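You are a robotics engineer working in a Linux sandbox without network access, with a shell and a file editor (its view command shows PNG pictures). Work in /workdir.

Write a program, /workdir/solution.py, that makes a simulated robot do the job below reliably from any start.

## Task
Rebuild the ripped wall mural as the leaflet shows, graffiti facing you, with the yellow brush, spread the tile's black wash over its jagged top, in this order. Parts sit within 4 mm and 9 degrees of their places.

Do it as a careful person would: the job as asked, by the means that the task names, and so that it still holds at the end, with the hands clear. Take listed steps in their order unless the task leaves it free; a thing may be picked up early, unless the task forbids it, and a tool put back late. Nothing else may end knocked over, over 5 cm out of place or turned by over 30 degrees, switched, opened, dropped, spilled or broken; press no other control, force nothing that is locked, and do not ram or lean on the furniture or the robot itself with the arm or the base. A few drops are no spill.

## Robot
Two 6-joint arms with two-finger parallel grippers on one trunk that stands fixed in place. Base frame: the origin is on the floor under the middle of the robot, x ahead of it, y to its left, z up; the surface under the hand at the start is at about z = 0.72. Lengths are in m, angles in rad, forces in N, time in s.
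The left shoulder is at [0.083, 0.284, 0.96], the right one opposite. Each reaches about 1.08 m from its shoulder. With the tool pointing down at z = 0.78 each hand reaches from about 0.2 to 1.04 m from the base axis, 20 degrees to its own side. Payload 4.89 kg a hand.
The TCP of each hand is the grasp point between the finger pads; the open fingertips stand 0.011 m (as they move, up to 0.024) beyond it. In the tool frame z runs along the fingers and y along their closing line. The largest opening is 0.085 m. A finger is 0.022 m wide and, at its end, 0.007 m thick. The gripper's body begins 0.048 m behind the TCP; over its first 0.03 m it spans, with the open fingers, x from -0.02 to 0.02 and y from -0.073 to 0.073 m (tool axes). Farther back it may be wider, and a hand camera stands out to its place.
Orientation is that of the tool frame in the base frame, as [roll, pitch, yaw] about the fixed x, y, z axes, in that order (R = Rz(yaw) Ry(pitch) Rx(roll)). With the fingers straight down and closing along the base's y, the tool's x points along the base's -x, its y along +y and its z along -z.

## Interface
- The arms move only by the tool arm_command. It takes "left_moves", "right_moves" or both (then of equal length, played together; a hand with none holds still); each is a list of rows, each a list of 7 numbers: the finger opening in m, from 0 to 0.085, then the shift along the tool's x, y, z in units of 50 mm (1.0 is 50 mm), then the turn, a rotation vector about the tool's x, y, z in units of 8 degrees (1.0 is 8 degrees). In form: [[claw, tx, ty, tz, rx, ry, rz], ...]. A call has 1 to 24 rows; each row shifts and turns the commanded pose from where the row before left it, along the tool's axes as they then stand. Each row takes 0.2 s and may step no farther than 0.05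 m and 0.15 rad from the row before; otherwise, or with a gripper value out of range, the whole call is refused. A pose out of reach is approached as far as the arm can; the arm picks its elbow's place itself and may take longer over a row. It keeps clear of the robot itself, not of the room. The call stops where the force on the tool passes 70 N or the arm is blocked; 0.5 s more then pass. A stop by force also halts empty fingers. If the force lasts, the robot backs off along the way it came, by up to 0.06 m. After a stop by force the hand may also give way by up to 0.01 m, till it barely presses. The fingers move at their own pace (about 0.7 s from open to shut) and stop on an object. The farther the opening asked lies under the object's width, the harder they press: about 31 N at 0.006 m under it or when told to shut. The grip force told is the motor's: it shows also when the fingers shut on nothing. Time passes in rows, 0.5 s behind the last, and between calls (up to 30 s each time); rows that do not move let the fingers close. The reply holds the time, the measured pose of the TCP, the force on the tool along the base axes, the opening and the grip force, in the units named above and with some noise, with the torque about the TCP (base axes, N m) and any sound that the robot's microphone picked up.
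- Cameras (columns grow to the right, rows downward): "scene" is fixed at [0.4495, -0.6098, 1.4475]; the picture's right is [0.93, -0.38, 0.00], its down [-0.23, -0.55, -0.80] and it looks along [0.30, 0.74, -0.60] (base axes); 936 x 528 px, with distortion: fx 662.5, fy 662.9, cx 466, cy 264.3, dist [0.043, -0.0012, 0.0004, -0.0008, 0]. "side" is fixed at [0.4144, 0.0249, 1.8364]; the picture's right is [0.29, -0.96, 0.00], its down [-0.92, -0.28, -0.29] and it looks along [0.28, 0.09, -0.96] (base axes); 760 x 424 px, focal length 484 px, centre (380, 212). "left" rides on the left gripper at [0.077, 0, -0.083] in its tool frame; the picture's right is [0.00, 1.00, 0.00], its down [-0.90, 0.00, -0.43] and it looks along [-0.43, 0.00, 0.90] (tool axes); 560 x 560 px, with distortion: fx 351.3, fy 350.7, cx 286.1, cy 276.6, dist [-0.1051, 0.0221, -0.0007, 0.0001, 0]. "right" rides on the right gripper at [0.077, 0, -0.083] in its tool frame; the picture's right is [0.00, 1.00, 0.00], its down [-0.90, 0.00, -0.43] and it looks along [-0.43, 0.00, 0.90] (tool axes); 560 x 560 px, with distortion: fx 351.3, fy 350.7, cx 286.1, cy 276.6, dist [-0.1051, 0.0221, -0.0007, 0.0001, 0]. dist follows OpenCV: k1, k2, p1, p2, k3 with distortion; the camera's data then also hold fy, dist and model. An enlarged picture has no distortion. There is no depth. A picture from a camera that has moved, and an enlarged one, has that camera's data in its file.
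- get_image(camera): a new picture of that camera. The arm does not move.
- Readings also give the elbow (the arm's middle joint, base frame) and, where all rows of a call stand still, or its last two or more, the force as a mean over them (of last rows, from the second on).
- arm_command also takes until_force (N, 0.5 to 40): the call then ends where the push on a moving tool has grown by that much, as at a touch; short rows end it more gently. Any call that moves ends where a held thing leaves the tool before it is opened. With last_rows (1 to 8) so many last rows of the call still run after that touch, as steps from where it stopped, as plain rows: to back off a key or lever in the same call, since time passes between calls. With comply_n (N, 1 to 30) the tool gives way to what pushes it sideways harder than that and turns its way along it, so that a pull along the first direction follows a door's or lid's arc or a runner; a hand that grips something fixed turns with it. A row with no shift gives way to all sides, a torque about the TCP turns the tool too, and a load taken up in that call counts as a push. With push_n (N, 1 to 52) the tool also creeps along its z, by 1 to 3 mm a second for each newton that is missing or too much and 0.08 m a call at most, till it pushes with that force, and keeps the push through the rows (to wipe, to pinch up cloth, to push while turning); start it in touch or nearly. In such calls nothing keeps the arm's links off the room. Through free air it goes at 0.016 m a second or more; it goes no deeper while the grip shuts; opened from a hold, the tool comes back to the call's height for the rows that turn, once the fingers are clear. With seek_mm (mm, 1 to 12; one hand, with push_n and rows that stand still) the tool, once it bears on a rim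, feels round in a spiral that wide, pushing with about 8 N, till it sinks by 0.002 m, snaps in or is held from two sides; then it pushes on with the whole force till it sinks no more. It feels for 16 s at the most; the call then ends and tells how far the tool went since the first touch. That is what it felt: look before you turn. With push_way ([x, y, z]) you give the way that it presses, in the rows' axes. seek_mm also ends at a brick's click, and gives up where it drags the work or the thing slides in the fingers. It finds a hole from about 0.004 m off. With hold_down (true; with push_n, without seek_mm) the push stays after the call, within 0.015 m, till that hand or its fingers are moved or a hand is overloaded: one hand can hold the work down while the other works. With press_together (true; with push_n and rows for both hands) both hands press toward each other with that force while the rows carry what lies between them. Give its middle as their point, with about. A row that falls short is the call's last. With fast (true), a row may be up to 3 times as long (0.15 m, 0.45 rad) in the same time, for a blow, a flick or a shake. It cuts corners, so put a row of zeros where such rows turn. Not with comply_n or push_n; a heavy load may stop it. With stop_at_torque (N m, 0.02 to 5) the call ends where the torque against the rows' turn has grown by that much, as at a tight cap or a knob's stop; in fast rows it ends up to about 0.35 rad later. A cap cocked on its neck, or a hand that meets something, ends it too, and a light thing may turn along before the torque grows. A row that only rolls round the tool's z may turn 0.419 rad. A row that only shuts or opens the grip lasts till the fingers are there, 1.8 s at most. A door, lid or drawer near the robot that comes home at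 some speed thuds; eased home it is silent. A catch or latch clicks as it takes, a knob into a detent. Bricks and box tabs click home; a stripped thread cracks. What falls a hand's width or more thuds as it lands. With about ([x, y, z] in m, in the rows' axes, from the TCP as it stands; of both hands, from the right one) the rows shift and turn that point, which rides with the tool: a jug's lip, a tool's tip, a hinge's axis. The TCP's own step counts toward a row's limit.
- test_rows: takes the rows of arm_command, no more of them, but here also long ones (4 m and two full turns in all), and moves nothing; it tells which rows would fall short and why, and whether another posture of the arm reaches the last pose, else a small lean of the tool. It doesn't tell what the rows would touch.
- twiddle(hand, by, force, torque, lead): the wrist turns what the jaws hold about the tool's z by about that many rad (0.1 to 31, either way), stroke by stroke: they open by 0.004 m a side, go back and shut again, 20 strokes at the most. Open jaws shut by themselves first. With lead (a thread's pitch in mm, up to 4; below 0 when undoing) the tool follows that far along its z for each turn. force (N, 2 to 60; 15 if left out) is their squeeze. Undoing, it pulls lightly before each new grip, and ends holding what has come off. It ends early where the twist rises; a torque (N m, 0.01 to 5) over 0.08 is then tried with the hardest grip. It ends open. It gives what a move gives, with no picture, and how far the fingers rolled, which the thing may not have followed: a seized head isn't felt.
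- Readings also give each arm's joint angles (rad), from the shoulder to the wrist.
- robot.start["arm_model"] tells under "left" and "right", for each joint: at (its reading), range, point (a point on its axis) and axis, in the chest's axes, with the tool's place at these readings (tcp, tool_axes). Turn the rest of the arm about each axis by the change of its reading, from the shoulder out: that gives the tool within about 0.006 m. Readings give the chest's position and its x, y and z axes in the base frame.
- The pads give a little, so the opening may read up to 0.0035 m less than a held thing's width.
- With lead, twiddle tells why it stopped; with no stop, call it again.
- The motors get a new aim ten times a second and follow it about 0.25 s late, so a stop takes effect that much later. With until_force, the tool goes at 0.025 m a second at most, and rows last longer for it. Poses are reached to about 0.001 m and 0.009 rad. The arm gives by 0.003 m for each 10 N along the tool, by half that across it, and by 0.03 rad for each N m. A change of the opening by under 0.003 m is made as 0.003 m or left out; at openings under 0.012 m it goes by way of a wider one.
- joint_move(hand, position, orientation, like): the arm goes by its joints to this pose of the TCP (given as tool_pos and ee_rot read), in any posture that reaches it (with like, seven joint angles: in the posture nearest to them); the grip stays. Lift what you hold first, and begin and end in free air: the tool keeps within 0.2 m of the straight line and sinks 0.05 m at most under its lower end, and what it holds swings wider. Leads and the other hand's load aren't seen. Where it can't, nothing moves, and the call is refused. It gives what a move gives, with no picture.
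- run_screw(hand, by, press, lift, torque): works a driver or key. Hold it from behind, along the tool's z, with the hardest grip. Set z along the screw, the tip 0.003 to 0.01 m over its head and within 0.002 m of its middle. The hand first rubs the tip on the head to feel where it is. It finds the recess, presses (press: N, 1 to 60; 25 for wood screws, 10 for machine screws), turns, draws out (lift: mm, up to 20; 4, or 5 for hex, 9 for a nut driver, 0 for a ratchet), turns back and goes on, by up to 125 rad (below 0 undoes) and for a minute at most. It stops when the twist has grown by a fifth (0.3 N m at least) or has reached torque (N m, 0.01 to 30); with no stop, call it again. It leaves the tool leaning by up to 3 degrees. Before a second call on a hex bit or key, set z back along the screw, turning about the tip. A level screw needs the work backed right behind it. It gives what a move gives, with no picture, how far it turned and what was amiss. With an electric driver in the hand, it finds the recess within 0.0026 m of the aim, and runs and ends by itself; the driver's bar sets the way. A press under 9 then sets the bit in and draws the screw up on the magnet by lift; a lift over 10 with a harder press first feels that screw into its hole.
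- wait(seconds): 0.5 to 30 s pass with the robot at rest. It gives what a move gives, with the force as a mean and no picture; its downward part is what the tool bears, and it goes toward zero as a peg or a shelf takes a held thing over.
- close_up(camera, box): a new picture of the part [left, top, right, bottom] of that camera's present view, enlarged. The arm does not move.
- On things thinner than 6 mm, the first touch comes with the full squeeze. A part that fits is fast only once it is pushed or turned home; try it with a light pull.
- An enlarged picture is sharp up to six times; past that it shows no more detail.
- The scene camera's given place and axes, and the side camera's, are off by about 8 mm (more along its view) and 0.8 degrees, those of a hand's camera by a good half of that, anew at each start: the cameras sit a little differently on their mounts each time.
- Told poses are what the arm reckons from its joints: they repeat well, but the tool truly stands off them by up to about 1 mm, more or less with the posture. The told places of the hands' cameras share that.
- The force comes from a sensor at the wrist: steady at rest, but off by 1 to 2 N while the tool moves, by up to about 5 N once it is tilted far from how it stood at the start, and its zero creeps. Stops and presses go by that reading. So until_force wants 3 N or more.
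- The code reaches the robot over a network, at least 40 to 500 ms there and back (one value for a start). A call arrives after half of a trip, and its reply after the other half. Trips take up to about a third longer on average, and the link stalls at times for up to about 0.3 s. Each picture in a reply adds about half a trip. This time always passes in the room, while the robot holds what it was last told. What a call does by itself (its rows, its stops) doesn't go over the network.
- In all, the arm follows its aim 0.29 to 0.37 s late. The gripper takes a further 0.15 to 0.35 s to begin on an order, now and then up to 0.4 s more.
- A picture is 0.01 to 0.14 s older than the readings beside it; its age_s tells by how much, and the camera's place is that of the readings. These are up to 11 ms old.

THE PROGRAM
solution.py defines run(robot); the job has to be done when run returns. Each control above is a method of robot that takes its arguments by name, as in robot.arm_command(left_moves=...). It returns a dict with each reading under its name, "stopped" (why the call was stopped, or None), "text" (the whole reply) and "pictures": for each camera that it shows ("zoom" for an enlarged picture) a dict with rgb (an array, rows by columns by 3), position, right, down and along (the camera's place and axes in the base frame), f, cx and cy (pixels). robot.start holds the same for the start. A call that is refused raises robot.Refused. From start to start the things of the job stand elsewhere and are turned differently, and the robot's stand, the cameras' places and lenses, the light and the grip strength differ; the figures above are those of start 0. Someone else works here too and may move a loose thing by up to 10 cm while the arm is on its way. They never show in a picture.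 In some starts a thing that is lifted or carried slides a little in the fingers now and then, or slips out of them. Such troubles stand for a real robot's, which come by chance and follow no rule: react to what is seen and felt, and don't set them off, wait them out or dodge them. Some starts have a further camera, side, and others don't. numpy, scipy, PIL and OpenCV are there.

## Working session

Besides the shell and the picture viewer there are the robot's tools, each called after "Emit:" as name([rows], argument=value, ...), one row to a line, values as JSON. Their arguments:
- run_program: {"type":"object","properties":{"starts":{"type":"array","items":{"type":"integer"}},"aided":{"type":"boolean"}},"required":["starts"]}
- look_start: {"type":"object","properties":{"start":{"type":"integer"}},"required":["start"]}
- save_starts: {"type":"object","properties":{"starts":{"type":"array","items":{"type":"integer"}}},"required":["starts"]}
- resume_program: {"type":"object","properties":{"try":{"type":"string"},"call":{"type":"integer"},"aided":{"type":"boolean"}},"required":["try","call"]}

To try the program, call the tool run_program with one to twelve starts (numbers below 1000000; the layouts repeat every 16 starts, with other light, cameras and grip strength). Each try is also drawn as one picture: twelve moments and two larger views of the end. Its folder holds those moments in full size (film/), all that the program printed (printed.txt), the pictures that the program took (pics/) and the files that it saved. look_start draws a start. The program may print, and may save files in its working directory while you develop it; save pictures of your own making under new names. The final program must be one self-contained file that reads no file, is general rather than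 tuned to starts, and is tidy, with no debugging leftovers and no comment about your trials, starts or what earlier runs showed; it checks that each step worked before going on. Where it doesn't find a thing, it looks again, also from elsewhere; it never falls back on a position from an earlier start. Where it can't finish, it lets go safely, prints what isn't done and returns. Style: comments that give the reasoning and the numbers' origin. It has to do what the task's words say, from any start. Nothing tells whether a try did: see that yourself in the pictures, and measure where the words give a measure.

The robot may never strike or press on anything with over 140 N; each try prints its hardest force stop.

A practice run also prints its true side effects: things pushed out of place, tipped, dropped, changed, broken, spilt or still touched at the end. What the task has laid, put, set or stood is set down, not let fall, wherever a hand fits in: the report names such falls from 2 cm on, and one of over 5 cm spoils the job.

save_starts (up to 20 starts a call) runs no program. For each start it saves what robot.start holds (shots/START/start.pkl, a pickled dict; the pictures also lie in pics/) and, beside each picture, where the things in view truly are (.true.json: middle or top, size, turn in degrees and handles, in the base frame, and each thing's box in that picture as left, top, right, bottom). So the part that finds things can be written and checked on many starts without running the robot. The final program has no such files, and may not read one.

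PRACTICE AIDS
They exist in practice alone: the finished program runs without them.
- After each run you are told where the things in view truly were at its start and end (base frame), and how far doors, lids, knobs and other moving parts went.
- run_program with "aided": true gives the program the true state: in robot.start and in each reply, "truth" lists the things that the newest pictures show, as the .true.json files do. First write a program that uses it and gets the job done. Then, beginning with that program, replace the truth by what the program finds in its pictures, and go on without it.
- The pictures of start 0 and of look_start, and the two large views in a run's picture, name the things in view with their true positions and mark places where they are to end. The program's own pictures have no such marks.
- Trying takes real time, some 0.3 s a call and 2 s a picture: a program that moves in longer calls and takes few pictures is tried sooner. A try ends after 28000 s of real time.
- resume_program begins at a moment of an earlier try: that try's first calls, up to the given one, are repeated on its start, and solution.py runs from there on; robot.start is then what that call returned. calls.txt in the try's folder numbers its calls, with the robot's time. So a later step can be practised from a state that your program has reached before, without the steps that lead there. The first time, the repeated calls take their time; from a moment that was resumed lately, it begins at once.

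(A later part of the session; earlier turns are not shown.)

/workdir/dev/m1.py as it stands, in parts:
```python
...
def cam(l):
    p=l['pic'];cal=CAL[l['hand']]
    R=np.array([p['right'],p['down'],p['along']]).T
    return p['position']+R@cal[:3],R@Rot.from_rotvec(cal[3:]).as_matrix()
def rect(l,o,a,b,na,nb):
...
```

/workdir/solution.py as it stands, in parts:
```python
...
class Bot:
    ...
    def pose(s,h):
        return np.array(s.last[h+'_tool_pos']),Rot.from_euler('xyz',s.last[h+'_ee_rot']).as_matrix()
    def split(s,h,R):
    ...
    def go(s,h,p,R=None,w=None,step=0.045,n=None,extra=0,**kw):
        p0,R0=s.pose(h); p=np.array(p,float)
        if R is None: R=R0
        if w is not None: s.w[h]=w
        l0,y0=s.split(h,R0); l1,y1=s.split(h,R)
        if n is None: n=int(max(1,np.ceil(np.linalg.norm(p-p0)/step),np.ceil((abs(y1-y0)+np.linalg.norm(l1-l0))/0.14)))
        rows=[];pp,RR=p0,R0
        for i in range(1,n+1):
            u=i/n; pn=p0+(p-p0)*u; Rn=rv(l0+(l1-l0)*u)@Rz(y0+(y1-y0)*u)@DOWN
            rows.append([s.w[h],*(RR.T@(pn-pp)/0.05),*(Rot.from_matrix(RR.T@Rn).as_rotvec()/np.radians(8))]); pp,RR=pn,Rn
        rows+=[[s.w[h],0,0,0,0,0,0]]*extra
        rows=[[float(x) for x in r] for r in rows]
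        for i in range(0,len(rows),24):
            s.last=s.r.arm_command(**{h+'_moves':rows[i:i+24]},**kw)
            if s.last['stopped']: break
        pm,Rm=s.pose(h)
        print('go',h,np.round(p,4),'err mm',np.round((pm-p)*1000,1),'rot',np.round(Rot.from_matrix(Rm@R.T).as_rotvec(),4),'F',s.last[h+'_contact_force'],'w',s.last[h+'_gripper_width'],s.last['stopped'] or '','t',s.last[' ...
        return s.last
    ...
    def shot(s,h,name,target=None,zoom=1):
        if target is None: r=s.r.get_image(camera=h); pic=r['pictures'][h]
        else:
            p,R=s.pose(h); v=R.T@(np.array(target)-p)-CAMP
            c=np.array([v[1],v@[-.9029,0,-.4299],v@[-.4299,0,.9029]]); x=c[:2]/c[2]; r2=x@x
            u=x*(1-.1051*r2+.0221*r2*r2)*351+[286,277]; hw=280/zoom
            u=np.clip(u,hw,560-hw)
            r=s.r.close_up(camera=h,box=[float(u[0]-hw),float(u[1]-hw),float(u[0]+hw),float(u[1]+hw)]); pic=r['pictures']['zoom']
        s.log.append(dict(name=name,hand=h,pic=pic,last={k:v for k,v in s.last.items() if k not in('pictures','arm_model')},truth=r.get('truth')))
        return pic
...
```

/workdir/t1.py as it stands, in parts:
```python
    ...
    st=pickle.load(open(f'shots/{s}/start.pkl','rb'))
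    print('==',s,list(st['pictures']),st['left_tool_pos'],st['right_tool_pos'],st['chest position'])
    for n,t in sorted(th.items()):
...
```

```bash
cd /workdir; cat > dev/p1_kit.py <<'E'
"""Rebuild the ripped mural on its four rods, then brush the black wash over its jagged top."""
from collections import namedtuple
from itertools import product

import cv2
import numpy as np
from scipy.optimize import least_squares
from scipy.spatial.transform import Rotation

MM = 0.001
DEG = np.pi / 180
UP = np.array([0.0, 0.0, 1.0])

TABLE = 0.72
PLATE_SIZE = np.array([234, 88, 20]) * MM
SCREWS = np.array([(x, y, 0.5) for x in (-103, 103) for y in (-30, 30)]) * MM
RODS = np.array([(-63, 0, 100), (-21, 0, 105), (21, 0, 102), (63, 0, 119.5)]) * MM
THICK = 34 * MM


class Piece:
    def __init__(self, name, seat, holes, mouth, top, foot):
        self.name = name
        self.seat = np.array([seat[0], 0, seat[1]]) * MM
        self.holes = np.array([(x, 0, z) for x, z in holes]).reshape(-1, 3) * MM
        self.mouths = np.array([(x, 0, z) for x, z in mouth]) * MM
        self.top = np.array(top) * MM
        self.foot = np.array(foot) * MM
        self.height = self.top[:, 1].max()
        self.ends = min(self.top[0, 0], self.foot[0]), max(self.top[-1, 0], self.foot[1])

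    def top_at(self, x):
        return np.interp(x, *self.top.T)

    def box(self, pose):
        return span_box(pose, self.ends, (-THICK / 2, THICK / 2), (0, self.height))


PIECES = [
    Piece('blue', (-42, 0), [(-21, 43.1), (21, 44.1)], [(-21, 0), (21, 0)],
          [(-39, 38), (-23, 45), (0, 37), (17, 45), (34, 42)], (-44, 47)),
    Piece('green', (42, 0), [(-21, 45), (21, 45)], [(-21, 0), (21, 0)],
          [(-48, 41), (-28, 48), (5, 37), (19, 46), (40, 38)], (-37, 44)),
    Piece('red', (-63, 38), [(0, 42)], [(0, 5)], [(-17, 42), (17, 42)], (-20, 19)),
    Piece('purple', (63, 38), [(0, 42)], [(0, 6)], [(-17, 42), (17, 42)], (-20.5, 20.5)),
    Piece('yellow', (0, 38), [(-21, 42), (21, 42)], [(-21, 6), (21, 7)], [(-46, 42), (46, 42)], (-44, 44)),
    Piece('small', (63, 80), [(0, 23.4)], [(0, 0)], [(-19, 31), (-8, 27), (5, 22), (16, 22)], (-19, 17)),
    Piece('top', (-21, 80), [], [(-42, 0), (0, 0), (42, 0)],
          [(-59, 51), (-31, 56), (-15, 51), (0, 51), (37, 50), (50, 44), (59, 37), (61, 30)], (-59.3, 62.2)),
]
E
cat > dev/p2_geo.py <<'E'


# ---------------------------------------------------------------- frames and boxes

class Trouble(Exception):
    """A step did not work; the caller may try it another way."""


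def frame(turn=(0, 0, 0), at=(0, 0, 0)):
    """4 x 4 pose from a rotation (vector or matrix) and a position."""
    pose = np.eye(4)
    pose[:3, :3] = turn if np.ndim(turn) == 2 else cv2.Rodrigues(np.array(turn, float))[0]
    pose[:3, 3] = at
    return pose


def flat(x, y, z, yaw):
    return frame((0, 0, yaw), (x, y, z))


def moved(pose, by):
    """The pose (or poses) shifted along the base axes."""
    pose = pose.copy()
    pose[..., :3, 3] += by
    return pose


def apply(pose, points):
    return np.asarray(points) @ pose[:3, :3].T + pose[:3, 3]


def heading(pose):
    return np.arctan2(pose[1, 0], pose[0, 0])


def rotvec(matrix):
    return Rotation.from_matrix(matrix).as_rotvec()


def wrap(angle):
    return (angle + np.pi) % (2 * np.pi) - np.pi


inv = np.linalg.inv
norm = np.linalg.norm
DOWN = frame((0, np.pi, 0))  # fingers down, closing along y, camera towards the robot

Box = namedtuple('Box', 'pose half')


def span_box(pose, xs, ys, zs):
    spans = np.array([xs, ys, zs], float)
    return Box(pose @ frame(at=spans.mean(1)), np.abs(spans[:, 1] - spans[:, 0]) / 2)


FAR = 0.03  # gaps wider than this need not be told apart


def box_gaps(poses, halves, obstacles):
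    """Smallest gap to the obstacles for each of N sets of K boxes (poses: N x K x 4 x 4).

    The gap of two boxes is their widest parting along the 15 separating axes: never more than
    their true distance, and negative where they overlap."""
    gaps = np.full(len(poses), FAR)
    for box in obstacles:
        local = (poses[..., :3, 3] - box.pose[:3, 3]) @ box.pose[:3, :3]
        near = norm(np.maximum(np.abs(local) - box.half, 0), axis=-1) - norm(halves, axis=-1) < FAR
        n, k = np.nonzero(near)
        if not len(n):
            continue
        own = poses[n, k, :3, :3].transpose(0, 2, 1) @ box.pose[:3, :3]
        other = np.broadcast_to(np.eye(3), own.shape)
        axes = np.concatenate([own, other, np.cross(own[:, :, None], other[:, None]).reshape(-1, 9, 3)], 1)
        length = norm(axes, axis=-1)
        parting = (np.abs(axes @ local[n, k, :, None])[..., 0] - np.abs(axes) @ box.half
                   - (np.abs(axes @ own.transpose(0, 2, 1)) @ halves[k, :, None])[..., 0])
        np.minimum.at(gaps, n, np.where(length > 0.01, parting / np.maximum(length, 0.01), -1).max(1))
    return gaps


def blend(a, b, turns=0, step=0.02):
    """Poses on the straight way from a to b, without a. The tool's lean from the vertical and its
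    yaw change evenly; turns (-1, 0, 1) chooses the way round."""
    ends = []
    for pose in (a, b):
        axis = np.cross(-UP, pose[:3, 2])
        lean = axis / max(norm(axis), 1e-12) * np.arctan2(norm(axis), -pose[2, 2])
        ends.append(np.r_[pose[:3, 3], lean, heading(frame(-lean) @ pose @ DOWN)])
    change = ends[1] - ends[0]
    change[6] = wrap(change[6]) + 2 * np.pi * turns
    # 0.14 rad a row stays under the interface's 0.15.
    n = int(np.ceil(max(norm(change[:3]) / step, (norm(change[3:6]) + abs(change[6])) / 0.14, 1e-9)))
    return np.array([frame(v[3:6], v[:3]) @ frame((0, 0, v[6])) @ DOWN
                     for v in ends[0] + np.outer(np.arange(1, n + 1) / n, change)])
E
cat > dev/p3_hand.py <<'E'


# ---------------------------------------------------------------- cameras

# The hand camera's axes (right, down, along) and place in the tool frame, as the interface gives them.
MOUNT = frame(np.array([[0, 1, 0], [-0.9029, 0, -0.4299], [-0.4299, 0, 0.9029]]).T, (0.077, 0, -0.083))


class View:
    """An enlarged (hence undistorted) picture from a hand camera."""

    def __init__(self, picture, hand):
        self.rgb = np.asarray(picture['rgb'], np.float32)
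        self.f = picture['f']
        # The interface counts pixels from the picture's corner, arrays from the first pixel's middle.
        self.centre = np.array([picture['cx'], picture['cy']]) - 0.5
        axes = np.array([picture[k] for k in ('right', 'down', 'along')]).T
        self.told = frame(Rotation.from_matrix(axes).as_matrix(), picture['position'])
        self.hand = hand
        self.tool = hand.pose

    @property
    def pose(self):
        return self.told @ self.hand.mount_error

    @property
    def eye(self):
        return self.pose[:3, 3]

    def project(self, points):
        local = apply(inv(self.pose), points)
        return local[..., :2] / np.maximum(local[..., 2:], 1e-3) * self.f + self.centre

    def rays(self, pixels):
        plane = (np.asarray(pixels, float) - self.centre) / self.f
        return np.concatenate([plane, np.ones_like(plane[..., :1])], -1) @ self.pose[:3, :3].T

    def at_height(self, pixels, z):
        rays = self.rays(pixels)
        return self.eye + rays * (z - self.eye[2]) / rays[..., 2:]


# ---------------------------------------------------------------- arms

def finger_reach(opening):
    """How far the fingertips stand beyond the TCP: the fingers swing on 57 mm links, which takes
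    them from the given 11 mm (open) to 24 mm (shut)."""
    return 11 * MM + 57 * MM * (np.sqrt(1 - (opening / 2 / (57 * MM) - 0.093) ** 2) - 0.758)


def gripper_boxes(opening):
    """The gripper in its tool frame: sizes from the interface, and from pictures of it where it gives none."""
    tip, y = finger_reach(opening), opening / 2
    spans = [((-0.020, 0.020), (-0.073, 0.073), (-0.078, -0.048)),  # palm
             ((-0.040, 0.040), (-0.045, 0.045), (-0.190, -0.078)),  # body
             ((0.057, 0.099), (-0.020, 0.020), (-0.125, -0.073)),  # camera
             ((0.040, 0.085), (-0.012, 0.012), (-0.160, -0.110))]  # its bracket
    for side in (-1, 1):
        spans += [((-0.011, 0.011), (side * y, side * (y + 0.011)), (tip - 0.038, tip)),  # finger
                  ((-0.018, 0.018), (side * y, side * (y + 0.033)), (-0.048, tip - 0.036))]  # its links
    return [span_box(np.eye(4), *span) for span in spans]


class Hand:
    """One arm: what it reaches, how it moves and what its camera sees."""

    SLACK = 5 * MM  # reach kept in hand, so that the elbow never locks straight
    ROLL = 2.98  # the last joint ends at 3.054 rad

    def __init__(self, robot, side):
        self.robot, self.side = robot, side
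        self.mount_error = np.eye(4)
        self.opening = 0.085
        self.load = None  # Box in the tool frame
        self.note(robot.start)
        self.aim = self.pose
        self.lens = robot.start['pictures'][side]
        # Link lengths from the arm's model. Shoulder, elbow and first wrist joint turn in one upright
        # plane; the wrist centre lies a fixed way beside it.
        model = robot.start['arm_model'][side]
        points = np.array(model['point']) + robot.start['chest position']
        across, link = np.array(model['axis'][1]), np.array(model['axis'][5])
        self.root = points[0]
        wrist = points[5] + link * (link @ (points[6] - points[5]))
        self.beside = (wrist - self.root) @ across
        self.link = norm(wrist - points[5])
        self.tool_length = norm(np.array(model['tcp']) + robot.start['chest position'] - wrist)
        self.span = sum(norm(np.cross(points[j] - points[i], across)) for i, j in ((1, 3), (3, 4)))

    def note(self, reply):
        self.reply = reply
        turn = Rotation.from_euler('xyz', reply[self.side + '_ee_rot']).as_matrix()
        self.pose = frame(turn, reply[self.side + '_tool_pos'])
        self.width = reply[self.side + '_gripper_width']
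        self.force = np.array(reply[self.side + '_contact_force'])

    # -- reach and clearance

    def posture(self, poses):
        """For N tool poses: spare reach, the last joint's angle, and the frames (x ahead, y across)
        of the forearm's end and of the wrist centre."""
        z = poses[:, :3, 2]
        wrist = poses[:, :3, 3] - self.tool_length * z
        out = wrist - self.root
        bearing = (np.arctan2(out[:, 1], out[:, 0])
                   - np.arcsin(np.clip(self.beside / norm(out[:, :2], axis=1), -1, 1)))
        across = np.stack([-np.sin(bearing), np.cos(bearing), 0 * bearing], 1)
        link = np.cross(z, across)
        sine = norm(link, axis=1)
        link /= sine[:, None]
        forearm = wrist - self.link * link - self.beside * across
        # A tool within 25 degrees of the wrist's axis is next to the singular posture.
        slack = np.where(sine > 0.42, self.span - norm(forearm - self.root, axis=1), -1)
        roll = np.arctan2((poses[:, :3, 1] * link).sum(1), -(poses[:, :3, 0] * link).sum(1))
        frames = np.tile(np.eye(4), (len(poses), 2, 1, 1))
        frames[:, :, :3, :3] = np.stack([link, across, np.cross(link, across)], 2)[:, None]
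        frames[:, 0, :3, 3], frames[:, 1, :3, 3] = forearm, wrist
        return slack, roll, frames

    def reaches(self, poses):
        slack, roll, _ = self.posture(poses)
        return (slack >= self.SLACK) & (np.abs(roll) <= self.ROLL)

    def clearance(self, poses, obstacles, opening, load=None):
        parts = gripper_boxes(opening) + ([load] if load else [])
        joints = self.posture(poses)[2]
        joints[:, 1, :3, 3] -= joints[:, 1, :3, 0] * self.link / 2
        placed = np.concatenate([poses[:, None] @ np.array([b.pose for b in parts]), joints], 1)
        halves = [b.half for b in parts] + [(0.045, 0.058, 0.045), (0.105, 0.06, 0.06)]  # wrist housings
        return box_gaps(placed, np.array(halves), obstacles)

    def pulled_in(self, poses):
        """The poses, each drawn towards the shoulder as far as it lies out of reach."""
        for _ in range(4):
            lack = np.clip(self.SLACK - self.posture(poses)[0], 0, 0.05)
            inward = (self.root - poses[:, :3, 3]) * (1, 1, 0)
            poses = moved(poses, inward * (1.1 * lack / norm(inward, axis=1))[:, None])
        return poses

    def route(self, goal, obstacles):
        """The lowest way to the goal that keeps the arm and its load clear, or None."""
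        start = self.aim
        grip = self.width if self.load else self.opening
        # 12 mm covers the corners that the arm cuts; a tight start or goal is allowed what it has.
        margin = min(12 * MM, self.clearance(np.array([start, goal]), obstacles, grip, self.load).min() - MM)
        level = max(start[2, 3], goal[2, 3])
        for rise, back, turns in product((None, 0, 0.05, 0.1, 0.16), (0, 0.12), (0, -1, 1)):
            a, b = (moved(p, UP * (0 if rise is None else level + rise - p[2, 3])) for p in (start, goal))
            middle = blend(a, b, turns)
            middle[:, 0, 3] -= back * np.sin(np.arange(1, len(middle) + 1) / len(middle) * np.pi)
            way = self.pulled_in(np.concatenate([[start], blend(start, a), middle, blend(b, goal)]))[1:]
            slack, roll, _ = self.posture(np.concatenate([[start], way]))
            if (slack.min() > 0 and np.abs(np.unwrap(roll)).max() < self.ROLL + 0.05
                    and self.clearance(way, obstacles, grip, self.load).min() >= margin):
                return way
        return None

    # -- motion

    def play(self, poses, **options):
        """Run through the poses, one a row; True if nothing stopped the arm.

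        The arm drops steps under half a millimetre or a quarter degree but remembers them, so rows
        are counted from the pose last asked for, not from the one measured."""
        for first in range(0, len(poses), 24):
            rows, before = [], self.aim
            for pose in poses[first:first + 24]:
                step, before = inv(before) @ pose, pose
                rows.append([float(v) for v in (self.opening, *step[:3, 3] / 0.05,
                                                *rotvec(step[:3, :3]) / (8 * DEG))])
            self.note(self.robot.arm_command(**{self.side + '_moves': rows}, **options))
            off = inv(before) @ self.pose
            if self.reply['stopped'] or norm(off[:3, 3]) > 2.5 * MM or norm(rotvec(off[:3, :3])) > 0.02:
                self.aim = self.pose
                return False
            self.aim = before
        return True

    def travel(self, goal, obstacles):
        way = self.route(goal, obstacles)
        if way is None:
            raise Trouble(f'the {self.side} hand has no clear way')
        # Keep of the finely checked way only as many poses as the rows' limits need.
        kept = [self.aim]
        for pose, following in zip(way, way[1:]):
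            step = inv(kept[-1]) @ following
            if norm(step[:3, 3]) > 0.042 or norm(rotvec(step[:3, :3])) > 0.145:
                kept.append(pose)
        if not self.play(kept[1:] + [way[-1]]):
            raise Trouble(f'the {self.side} hand was stopped on its way')

    def slide(self, by, step=0.015, **options):
        """Move straight, without turning, to where the tool is now plus `by`."""
        n = int(np.ceil(max(norm(by) / step, 1e-9)))
        self.aim = frame(self.aim[:3, :3], self.pose[:3, 3])
        return self.play([moved(self.aim, np.multiply(by, i / n)) for i in range(1, n + 1)], **options)

    def grip(self, opening):
        self.opening = opening
        self.play([self.aim])

    # -- looking

    def look(self, target, size):
        """A close-up that takes in `size` metres around the target, as far as the camera's field allows."""
        local = apply(inv(self.pose @ MOUNT @ self.mount_error), target)
        plane = local[:2] / local[2]
        k1, k2 = self.lens.get('dist', (0, 0))[:2]
        pixel = (plane * (1 + k1 * (plane @ plane) + k2 * (plane @ plane) ** 2) * self.lens['f']
                 + (self.lens['cx'], self.lens['cy']))
        full = np.array(self.lens['rgb'].shape[1::-1])
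        half = np.clip(size / 2 / local[2] * self.lens['f'], full.min() / 12, full.min() / 2)
        pixel = np.clip(pixel, half, full - half)
        reply = self.robot.close_up(camera=self.side, box=[float(v) for v in (*pixel - half, *pixel + half)])
        return View(reply['pictures']['zoom'], self)

    def viewpoints(self, eye, targets, obstacles):
        """Tool poses that put the camera at `eye` with the targets in sight, the handiest first."""
        poses = moved(ATTITUDES, eye - ATTITUDES[:, :3, :3] @ MOUNT[:3, 3])
        local = (np.asarray(targets) - eye) @ (poses[:, :3, :3] @ MOUNT[:3, :3])
        x, y = (local[..., :2] / np.maximum(local[..., 2:], 1e-3)).transpose(2, 0, 1)
        # The field ends 0.75 focal lengths off its axis; the fingers come in from 0.12 below it.
        poses = poses[((np.abs(x) < 0.72) & (y > -0.72) & (y < 0.12)).all(1) & self.reaches(poses)]
        if len(poses):
            poses = poses[self.clearance(poses, obstacles, self.opening) > 15 * MM]
        roll = self.posture(np.concatenate([[self.aim], poses]))[1]
        return poses[np.argsort(np.abs(roll[1:] - roll[0]) + 4 * np.arccos(np.clip(-poses[:, 2, 2], -1, 1)))]


# Attitudes tried for looking: every 15 degrees of yaw, upright or leaning in one of eight directions.
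ATTITUDES = np.array([frame(lean * DEG * np.array([np.cos(way), np.sin(way), 0])) @ frame((0, 0, yaw)) @ DOWN
                      for yaw in np.arange(-180, 180, 15) * DEG for lean in (0, 10, 20, 30, 45)
                      for way in np.arange(8 if lean else 1) * np.pi / 4])
E
cat > dev/truthjob.py <<'E'


import json
TN={'blue':'blue wall piece','green':'green wall piece','red':'red wall piece','purple':'purple wall piece','yellow':'yellow wall piece','small':'small wall piece','top':'jagged wall top'}
TOFF={'blue':1.4,'green':-2,'red':-.4,'purple':0,'yellow':-.5,'small':-1,'top':1.4}
class Spy:
    def __init__(s,r): s.r=r; s.start=r.start; s.Refused=r.Refused; s.n=0; s.truth={}; s.log=[]; s.tag=''; s.take(r.start); s.t=0
    def take(s,rep):
        for t in rep.get('truth') or []: s.truth[t['name']]=t
    def __getattr__(s,k):
        def f(**kw):
            rep=getattr(s.r,k)(**kw); s.n+=1; s.take(rep); s.t=rep.get('t',s.t)
            if k=='close_up': s.log.append(dict(n=s.n,tag=s.tag,hand=kw['camera'],truth=rep.get('truth')))
            if rep.get('stopped') and 'as was asked' not in rep['stopped']: print('   STOP',s.n,rep['stopped'])
            return rep
        return f

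Grasp = namedtuple('Grasp', 'tool cost')
OPEN = 52*MM
def grasps(piece):
    out=[]
    long=piece.ends[1]-piece.ends[0]>0.06
    for side,lean,x,depth in product((0,np.pi),np.arange(-40,41,10)*DEG,np.arange(-30,31,6)*MM if long else (0,),np.arange(-2,15,2)*MM):
        z=piece.top_at(x+np.linspace(-11,11,5)*MM).mean()-depth
        if z-11*MM*(np.cos(lean)+abs(np.sin(lean)))<3*MM: continue
        tool=frame((0,0,side),(x,0,z))@DOWN@frame((0,lean,0))@frame(at=(0,0,11*MM-finger_reach(THICK)))
        out.append((tool,abs(lean)/(30*DEG)*(1 if lean>0 else 2)+abs(x)/0.025+(14*MM-depth)/0.01))
    return np.array([o[0] for o in out]),np.array([o[1] for o in out])

class Job:
    def __init__(s,robot):
        s.robot=robot; s.hands=[Hand(robot,'left'),Hand(robot,'right')]; s.placed=[]; s.where={}; s.G={p.name:grasps(p) for p in PIECES}
    def true_pose(s,p):
        t=s.robot.truth[TN[p.name]]
        return flat(*t['centre'][:2],t['centre'][2]-t['size'][2]/2,t['yaw']*DEG+(np.pi if p.name=='top' else 0))@frame(at=(-TOFF[p.name]*MM,0,0))
    def refresh(s):
        T=s.robot.truth
        for p in PIECES:
            if TN[p.name] in T and p not in s.placed:
                new=s.true_pose(p)
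                if p.name in s.where and norm(new[:3,3]-s.where[p.name][:3,3])>0.004 and getattr(s,'held',None) is not p: print('   MOVED',p.name,s.robot.tag,np.round(s.where[p.name][:3,3],3),round(heading(s.where[p.name])/DEG),'->',T[TN[p.name]])
                s.where[p.name]=new
        t=T['wash tile']['centre']; s.base=flat(round((t[0]+.17)/.01)*.01,round((t[1]+.27)/.01)*.01,0.74,-np.pi/2)
    def obstacles(s,but=None):
        T=s.robot.truth; B=s.base
        o=[span_box(B,(-2,2),(-0.275,1),(-0.1,-0.02)),span_box(B,(-0.8,-0.61),(-1,1),(-0.1,1)),span_box(B,(-0.117,0.117),(-0.044,0.044),(-0.02,0)),span_box(B,(0.38,0.9),(-0.17,0.07),(-0.02,0.06))]
        o+=[span_box(B,(r[0]-.002,r[0]+.002),(-.002,.002),(0,r[2])) for r in RODS]
        for p in PIECES:
            if p is not but and p.name in s.where: o.append(p.box(B@frame(at=p.seat) if p in s.placed else s.where[p.name]))
        for n in ('yellow brush','brush rest','wash tile'):
            if n in T: o.append(Box(flat(*T[n]['centre'],T[n]['yaw']*DEG),np.array(T[n]['size'])/2))
        if 'leaflet' in T:
            t=T['leaflet']; o.append(Box(flat(*t['centre'],t['yaw']*DEG)@frame((-30*DEG,0,0)),np.array([0.21,0.005,0.155])))
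        else: o.append(Box(B@frame(at=(0,0.25,0.113))@frame((-30*DEG,0,0)),np.array([0.21,0.005,0.155])))
        return o
    def look(s,h,tag,target,size):
        s.robot.tag=tag; v=h.look(target,size); s.robot.log[-1]['tool']=h.pose.tolist(); s.robot.log[-1]['width']=h.width; s.refresh(); return v
    def park(s,h):
        goal=moved(DOWN,(0.42,0.42 if h.side=='left' else -0.5,1.08))
        if norm(h.pose[:3,3]-goal[:3,3])>0.01: h.travel(goal,s.obstacles())
    def use(s,h):
        for o in s.hands:
            if o is not h: s.park(o)
    def view(s,eye,target,size,tag,hands=None):
        pts=np.array(target)+np.array([(1,0,0),(-1,0,0),(0,1,0),(0,-1,0)])*size*0.4
        for h in hands or (s.hands if target[1]>s.base[1,3]-0.14 else s.hands[::-1]):
            for pose in h.viewpoints(np.array(eye),pts,s.obstacles())[:3]:
                s.use(h)
                if h.route(pose,s.obstacles()) is not None:
                    h.travel(pose,s.obstacles()); return s.look(h,tag,target,size)
        print('   no view',tag)
    def lifts(s,tools):
        z=tools[:,:3,2]
        return [np.tile(UP*0.07,(len(tools),1)),z/z[:,2:]*0.07]
    def pick_costs(s,h,p,pose,obst):
        tools=pose@s.G[p.name][0]; best=np.full(len(tools),np.inf); lift=np.zeros((len(tools),3))
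        for k,up in enumerate(s.lifts(tools)):
            i=np.nonzero(h.reaches(tools)&h.reaches(moved(tools,up))&~np.isfinite(best))[0]
            if not len(i): continue
            gap=np.min([h.clearance(moved(tools[i],up[i]*u),obst[1:],OPEN) for u in (0,0.3,0.65,1)]+[h.clearance(tools[i],obst[:1],THICK)*4],0)
            best[i]=np.where(gap>2*MM,np.maximum(0,10*MM-gap)/0.004+0.3*k,np.inf); lift[i]=up[i]
        return best,lift
    def place_costs(s,h,p):
        tools=s.base@frame(at=p.seat)@s.G[p.name][0]; rise=s.rise(p); obst=s.obstacles(p); cost=np.full(len(tools),np.inf)
        i=np.nonzero(h.reaches(tools)&h.reaches(moved(tools,UP*(rise+0.012))))[0]
        if len(i):
            gap=np.min([h.clearance(moved(tools[i],UP*u),obst,w) for u in (0,0.015,0.04) for w in (THICK,OPEN)],0)
            cost[i]=np.where(gap>1.9*MM,np.maximum(0,5*MM-gap)/0.01,np.inf)
        return cost
    def rise(s,p):
        return max(r[2] for r in RODS if p.ends[0]-0.008<r[0]-p.seat[0]<p.ends[1]+0.008)-p.seat[2]
    def plan(s,p):
        obst=s.obstacles(p); G,c0=s.G[p.name]; place={h:s.place_costs(h,p) for h in s.hands}; pick={h:s.pick_costs(h,p,s.where[p.name],obst) for h in s.hands}
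        h=min(s.hands,key=lambda h:(c0+pick[h][0]+place[h]).min()); c=c0+pick[h][0]+place[h]; i=c.argmin()
        if c[i]<5: return h,G[i],pick[h][1][i],None,c[i]
        direct=(h,G[i],pick[h][1][i],None,c[i])
        h=min(s.hands,key=lambda h:(c0+pick[h][0]).min()); c=c0+pick[h][0]; i=c.argmin()
        if not np.isfinite(c[i]): raise Trouble('no grasp for '+p.name)
        spots=[s.base@flat(x,y,-0.02,a*DEG) for x in np.arange(-0.2,0.25,0.04) for y in (-0.1,-0.13,-0.16,-0.2) for a in (0,-30,30,90,-90)]
        spots.sort(key=lambda q:norm(q[:3,3]-s.where[p.name][:3,3])+0.05*abs(wrap(heading(q)-heading(s.base))))
        for q in spots:
            b=p.box(q); tool=np.array([q@G[i],moved(q@G[i],UP*0.07)])
            if box_gaps(b.pose[None,None],b.half[None],obst[1:])[0]<0.022 or not h.reaches(tool).all() or h.clearance(tool,obst[1:],OPEN).min()<0.01: continue
            if min((c0+s.pick_costs(o,p,q,obst)[0]+place[o]).min() for o in s.hands)<min(4.5,direct[4]): return h,G[i],pick[h][1][i],q,c[i]
        if np.isfinite(direct[4]): return direct
        raise Trouble('no spot for '+p.name)
    def slip(s,h,p,held,tag):
        mid=apply(h.pose@held,(0,0,p.height*0.7)); s.look(h,tag+' '+p.name,mid,p.ends[1]-p.ends[0]+0.03)
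        t=s.robot.truth[TN[p.name]]; want=h.pose@held@frame(at=(TOFF[p.name]*MM,0,p.height/2))
        d=want[:3,:3].T@(t['centre']-want[:3,3])*1000
        if norm(d)>1.8 or t['tilt']>1: print('   SLIDE',tag,p.name,np.round(d,1),'tilt',t['tilt'],'w',h.width,'call',s.robot.n)
        return d
    def build(s,p):
        for attempt in range(5):
            h,g,lift,spot,cost=s.plan(p); s.use(h); pose=s.where[p.name]
            print(p.name,h.side,'cost %.1f'%cost,'at',np.round(g[:3,3]*1000),'lean %.0f'%(np.arcsin(g[2,0])/DEG),'spot',None if spot is None else np.round(spot[:2,3],3),'t',s.robot.t)
            h.opening=OPEN; h.travel(moved(pose@g,lift),s.obstacles())
            mid=apply(pose,(0,0,p.height*0.7)); size=p.ends[1]-p.ends[0]+0.04
            s.look(h,'hover '+p.name,mid,size)
            if norm(s.where[p.name][:3,3]-pose[:3,3])>0.003: continue
            h.slide(-lift*0.45); ok=h.slide((pose@g)[:3,3]-h.pose[:3,3],0.005,until_force=6)
            s.look(h,'down '+p.name,mid,size)
            if not ok or norm(s.where[p.name][:3,3]-pose[:3,3])>0.003: print('   descent',ok); h.slide(lift); continue
            h.grip(0); s.held=p
            held=inv(h.pose)@pose; held=frame(inv(g)[:3,:3],held[:3,3]*(1,0,1))
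            s.slip(h,p,held,'shut'); h.load=p.box(held)
            try:
                if not h.slide(lift): raise Trouble('lift')
                s.slip(h,p,held,'lifted')
                goal=moved(spot,UP*0.07) if spot is not None else s.base@frame(at=p.seat+UP*(s.rise(p)+0.012))
                h.travel(goal@inv(held),s.obstacles(p))
                d=s.slip(h,p,held,'carried')
                if h.width<0.025: raise Trouble('lost')
            except Trouble as e:
                print('   TROUBLE',e,h.width,h.pose[:3,3]); h.load=None
                if h.width>0.025: raise
                h.opening=0.085; h.slide(UP*0.05); s.robot.wait(seconds=1); s.look(h,'lost '+p.name,h.pose[:3,3]-UP*0.2,0.5); print('   now',s.robot.truth[TN[p.name]]); s.held=None
                if s.robot.truth[TN[p.name]]['tilt']>3 or s.where[p.name][2,3]>0.725: raise
                continue
            if norm(d)>1.8: held=held@frame(at=d*(1,0,1)*MM)
            if spot is not None:
                h.slide(-UP*0.055); h.slide(-UP*0.02,0.002,until_force=4); h.grip(OPEN); h.load=None; h.slide(UP*0.07); s.look(h,'staged '+p.name,spot[:3,3],size); s.held=None
                continue
            seat=s.base@frame(at=p.seat)
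            def to(dx,dy,z): return apply(seat,(dx*MM,dy*MM,z))-(h.pose@held)[:3,3]
            rods=np.interp(p.mouths[:,0]+p.seat[0],RODS[:,0],RODS[:,2])-p.seat[2]-p.mouths[:,2]
            for dx,dy in [(0,0),(1.3,0),(-1.3,0),(0,1.2),(0,-1.2),(1.3,1.2),(-1.3,1.2),(1.3,-1.2),(-1.3,-1.2),(2.6,0),(-2.6,0),(3.9,0),(-3.9,0)]:
                h.slide(to(dx,dy,rods.max()+0.004),0.002)
                ok=h.slide(to(dx,dy,rods.min()-0.007),0.0015,until_force=6)
                print('   try',dx,dy,ok,'z %.1f'%(1000*apply(inv(seat),(h.pose@held)[:3,3])[2]),np.round(rods*1000),h.force)
                if ok: break
                h.slide(UP*(to(0,0,rods.max()+0.003)[2]))
            else: raise Trouble('no entry')
            ok=h.slide(UP*to(0,0,0.004)[2],0.005,until_force=10); f=h.force
            if ok: ok=h.slide(UP*to(0,0,-0.004)[2],0.001,until_force=5)
            print('   seated',not ok,np.round(1000*apply(inv(seat),(h.pose@held)[:3,3]),1),f,h.force)
            s.slip(h,p,held,'seated')
            h.grip(OPEN); h.load=None; s.placed.append(p); s.held=None
            h.slide(UP*(s.rise(p)+0.012)); s.look(h,'placed '+p.name,apply(seat,(0,0,0.03)),0.2)
            return
        raise Trouble('attempts')
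    def work(s):
        L,R=s.hands; s.robot.get_image(camera='scene'); s.park_first()
        s.view((0.62,0.15,1.2),(0.8,0.12,0.74),0.4,'wide0',[L]); s.look(L,'wide',(0.85,0.12,0.74),0.9)
        B=s.base
        for y in (-0.33,-0.11,0.11,0.3):
            for x in (-0.13,0.13):
                s.view(apply(B,(-min(y,0.28),-0.06,0.41)),apply(B,(-y*1.15,x,0.02)),0.36,'survey')
        for h in (R,L):
            sg=1 if h is R else -1
            for e in ((0.12*sg,-0.12,0.3),(0.16*sg,0.02,0.33),(0.0,-0.15,0.3),(0.03*sg,-0.03,0.38)):
                s.view(apply(B,e),apply(B,(0,0,0.01)),0.29,'cal',[h])
        for p in PIECES:
            if INSPECT:
                q=s.where[p.name]; mid=apply(q,(0,0,p.height*0.7)); size=p.ends[1]-p.ends[0]+0.05
                for k,e in enumerate(((0,0,0.3),(0,-0.13,0.24),(0,0.13,0.24))): s.view(apply(q,e),mid,size,f'insp{k} '+p.name)
        for p in PIECES: s.build(p)
        s.view(apply(B,(0.08,-0.33,0.2)),apply(B,(0,0,0.07)),0.21,'wall',[R,L])
        s.view(apply(B,(0,-0.02,0.38)),apply(B,(0,0,0.1)),0.21,'walltop',[L])
    def park_first(s):
        if 'wash tile' not in s.robot.truth: s.robot.truth['wash tile']=dict(centre=[0.65,-0.2,0.724],size=[.096,.096,.008],yaw=0)
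        s.refresh(); s.park(s.hands[1]); s.robot.get_image(camera='right');s.robot.get_image(camera='scene'); s.refresh()
INSPECT=True
def run(robot):
    r=Spy(robot)
    try: Job(r).work()
    except Trouble as e: print('FAILED',e)
    finally: json.dump(r.log,open('log.json','w'))
E
cat dev/p1_kit.py dev/p2_geo.py dev/p3_hand.py dev/truthjob.py > solution.py
cat > dev/t_plan.py <<'E'
import pickle,json,glob,time,sys
exec(open('solution.py').read())
class R: pass
for k in range(16):
    r=R(); r.start=pickle.load(open(f'shots/{k}/start.pkl','rb')); r.Refused=Exception
    r.start['truth']=[t for f in glob.glob(f'shots/{k}/pics/*.true.json') for t in json.load(open(f))['things']]
    j=Job(Spy(r)); j.refresh(); out=[]; t0=time.time()
    for p in PIECES:
        try:
            h,g,lift,spot,c=j.plan(p); o=f"{p.name[:3]}:{h.side[0]}{c:.1f}/{np.arcsin(g[2,0])/DEG:.0f}"
            if spot is not None:
                j.where[p.name]=spot; h,g,lift,spot,c=j.plan(p); o+=f">{h.side[0]}{c:.1f}/{np.arcsin(g[2,0])/DEG:.0f}"
            if p.name in('blue','green'): o+=f"[{g[0,3]*1000:.0f},{g[2,3]*1000:.0f}]"
        except Trouble as e: o=str(e).upper()
        out.append(o); j.placed.append(p)
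    print(k,*out,round(time.time()-t0,1))
E
python3 dev/t_plan.py; grep -l leaflet shots/*/pics/*.true.json | head -3; python3 -c "
import pickle
for l in pickle.load(open('runs/004_start0/log.pkl','rb'))[:2]: print([t for t in l['truth'] if t['name']=='leaflet'])"
```

```text
0 blu:l1.6/40[-14,36] gre:r2.2/30[30,42] red:l0.0/-0 pur:l0.0/-0 yel:l0.0/-0 sma:r1.5/20>l0.6/-0 top:l0.0/-0 3.5
1 blu:l1.6/40[-14,36] gre:r1.7/30[24,39] red:l0.8/-0 pur:l0.0/-0 yel:l0.0/-0 sma:r0.6/-0 top:l0.0/-0 3.1
2 blu:r2.6/10[-16,53] gre:r1.6/40[14,36] red:l0.0/-0 pur:l0.0/-0 yel:l0.0/-0 sma:l2.5/10 top:l0.0/-0 2.7
3 blu:r3.2/10[26,58] gre:l2.3/-0[-12,57] red:r0.7/20 pur:l0.3/10 yel:l0.0/-0 sma:l0.6/-0 top:l0.0/-0 2.8
4 blu:r0.3/10>l1.8/30[-18,38] gre:r1.8/20[28,41] red:r0.3/10 pur:l0.0/-0 yel:l0.0/-0 sma:r0.6/-0 top:l0.0/-0 4.4
5 blu:l2.6/10[-16,53] gre:r1.6/40[14,36] red:r3.5/10 pur:l0.0/-0 yel:l0.0/-0 sma:r0.6/-0 top:l0.0/-0 2.9
6 blu:r2.6/10[-16,53] gre:r1.7/30[24,39] red:r0.3/10 pur:l0.0/-0 yel:l0.0/-0 NO GRASP FOR SMALL top:l0.0/-0 2.6
7 blu:l1.6/40[-14,36] gre:r1.7/30[24,39] red:l0.0/-0 pur:l2.0/10 yel:l0.0/-0 sma:r0.6/-0 top:l0.0/-0 2.8
8 blu:r3.2/10[26,58] gre:l2.3/-0[-12,57] red:l0.0/-0 pur:l0.0/-0 yel:l0.0/-0 sma:l1.2/10 top:l0.0/-0 3.1
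9 blu:r3.2/10[26,58] gre:l1.7/30[24,39] red:l0.0/-0 pur:l0.0/-0 yel:l0.0/-0 sma:l0.6/-0 top:l0.0/-0 3.4
10 blu:l1.6/40[-14,36] gre:l1.8/20[28,41] red:l0.0/-0 pur:l0.0/-0 yel:l0.0/-0 sma:l0.6/-0 top:l0.0/-0 3.9
11 blu:r2.6/10[-16,53] gre:r1.6/40[14,36] red:l0.0/-0 pur:l0.4/-0 yel:l0.0/-0 sma:r0.6/-0 top:l0.0/-0 2.5
12 blu:r0.3/10>l1.7/30[-24,39] gre:r1.6/40[14,36] NO GRASP FOR RED pur:l1.2/-10 yel:l1.0/-0 sma:l4.5/30 top:l0.0/-0 3.7
13 blu:l1.7/30[-24,39] gre:r1.6/40[14,36] red:l0.4/-0 pur:l0.0/-0 yel:l0.7/-10 sma:r0.6/-0 top:l0.0/-0 3.8
14 blu:l1.6/40[-14,36] gre:l1.6/40[14,36] red:l0.0/-0 pur:l1.7/-0 yel:l1.8/40 sma:l0.6/-0 top:l0.0/-0 2.4
15 blu:l1.6/40[-14,36] gre:l1.8/20[28,41] red:r3.5/30 NO GRASP FOR PURPLE yel:l0.2/-0 sma:l0.6/-0 top:l0.0/-0 2.7
[{'name': 'leaflet', 'centre': [1.007, 0.081, 0.853], 'size': [0.42, 0.193, 0.265], 'yaw': -85.0, 'tilt': 0, 'foot_top_z': [0.72, 0.985]}]
[{'name': 'leaflet', 'centre': [1.007, 0.081, 0.853], 'size': [0.42, 0.193, 0.265], 'yaw': -85.0, 'tilt': 0, 'foot_top_z': [0.72, 0.985]}]
```

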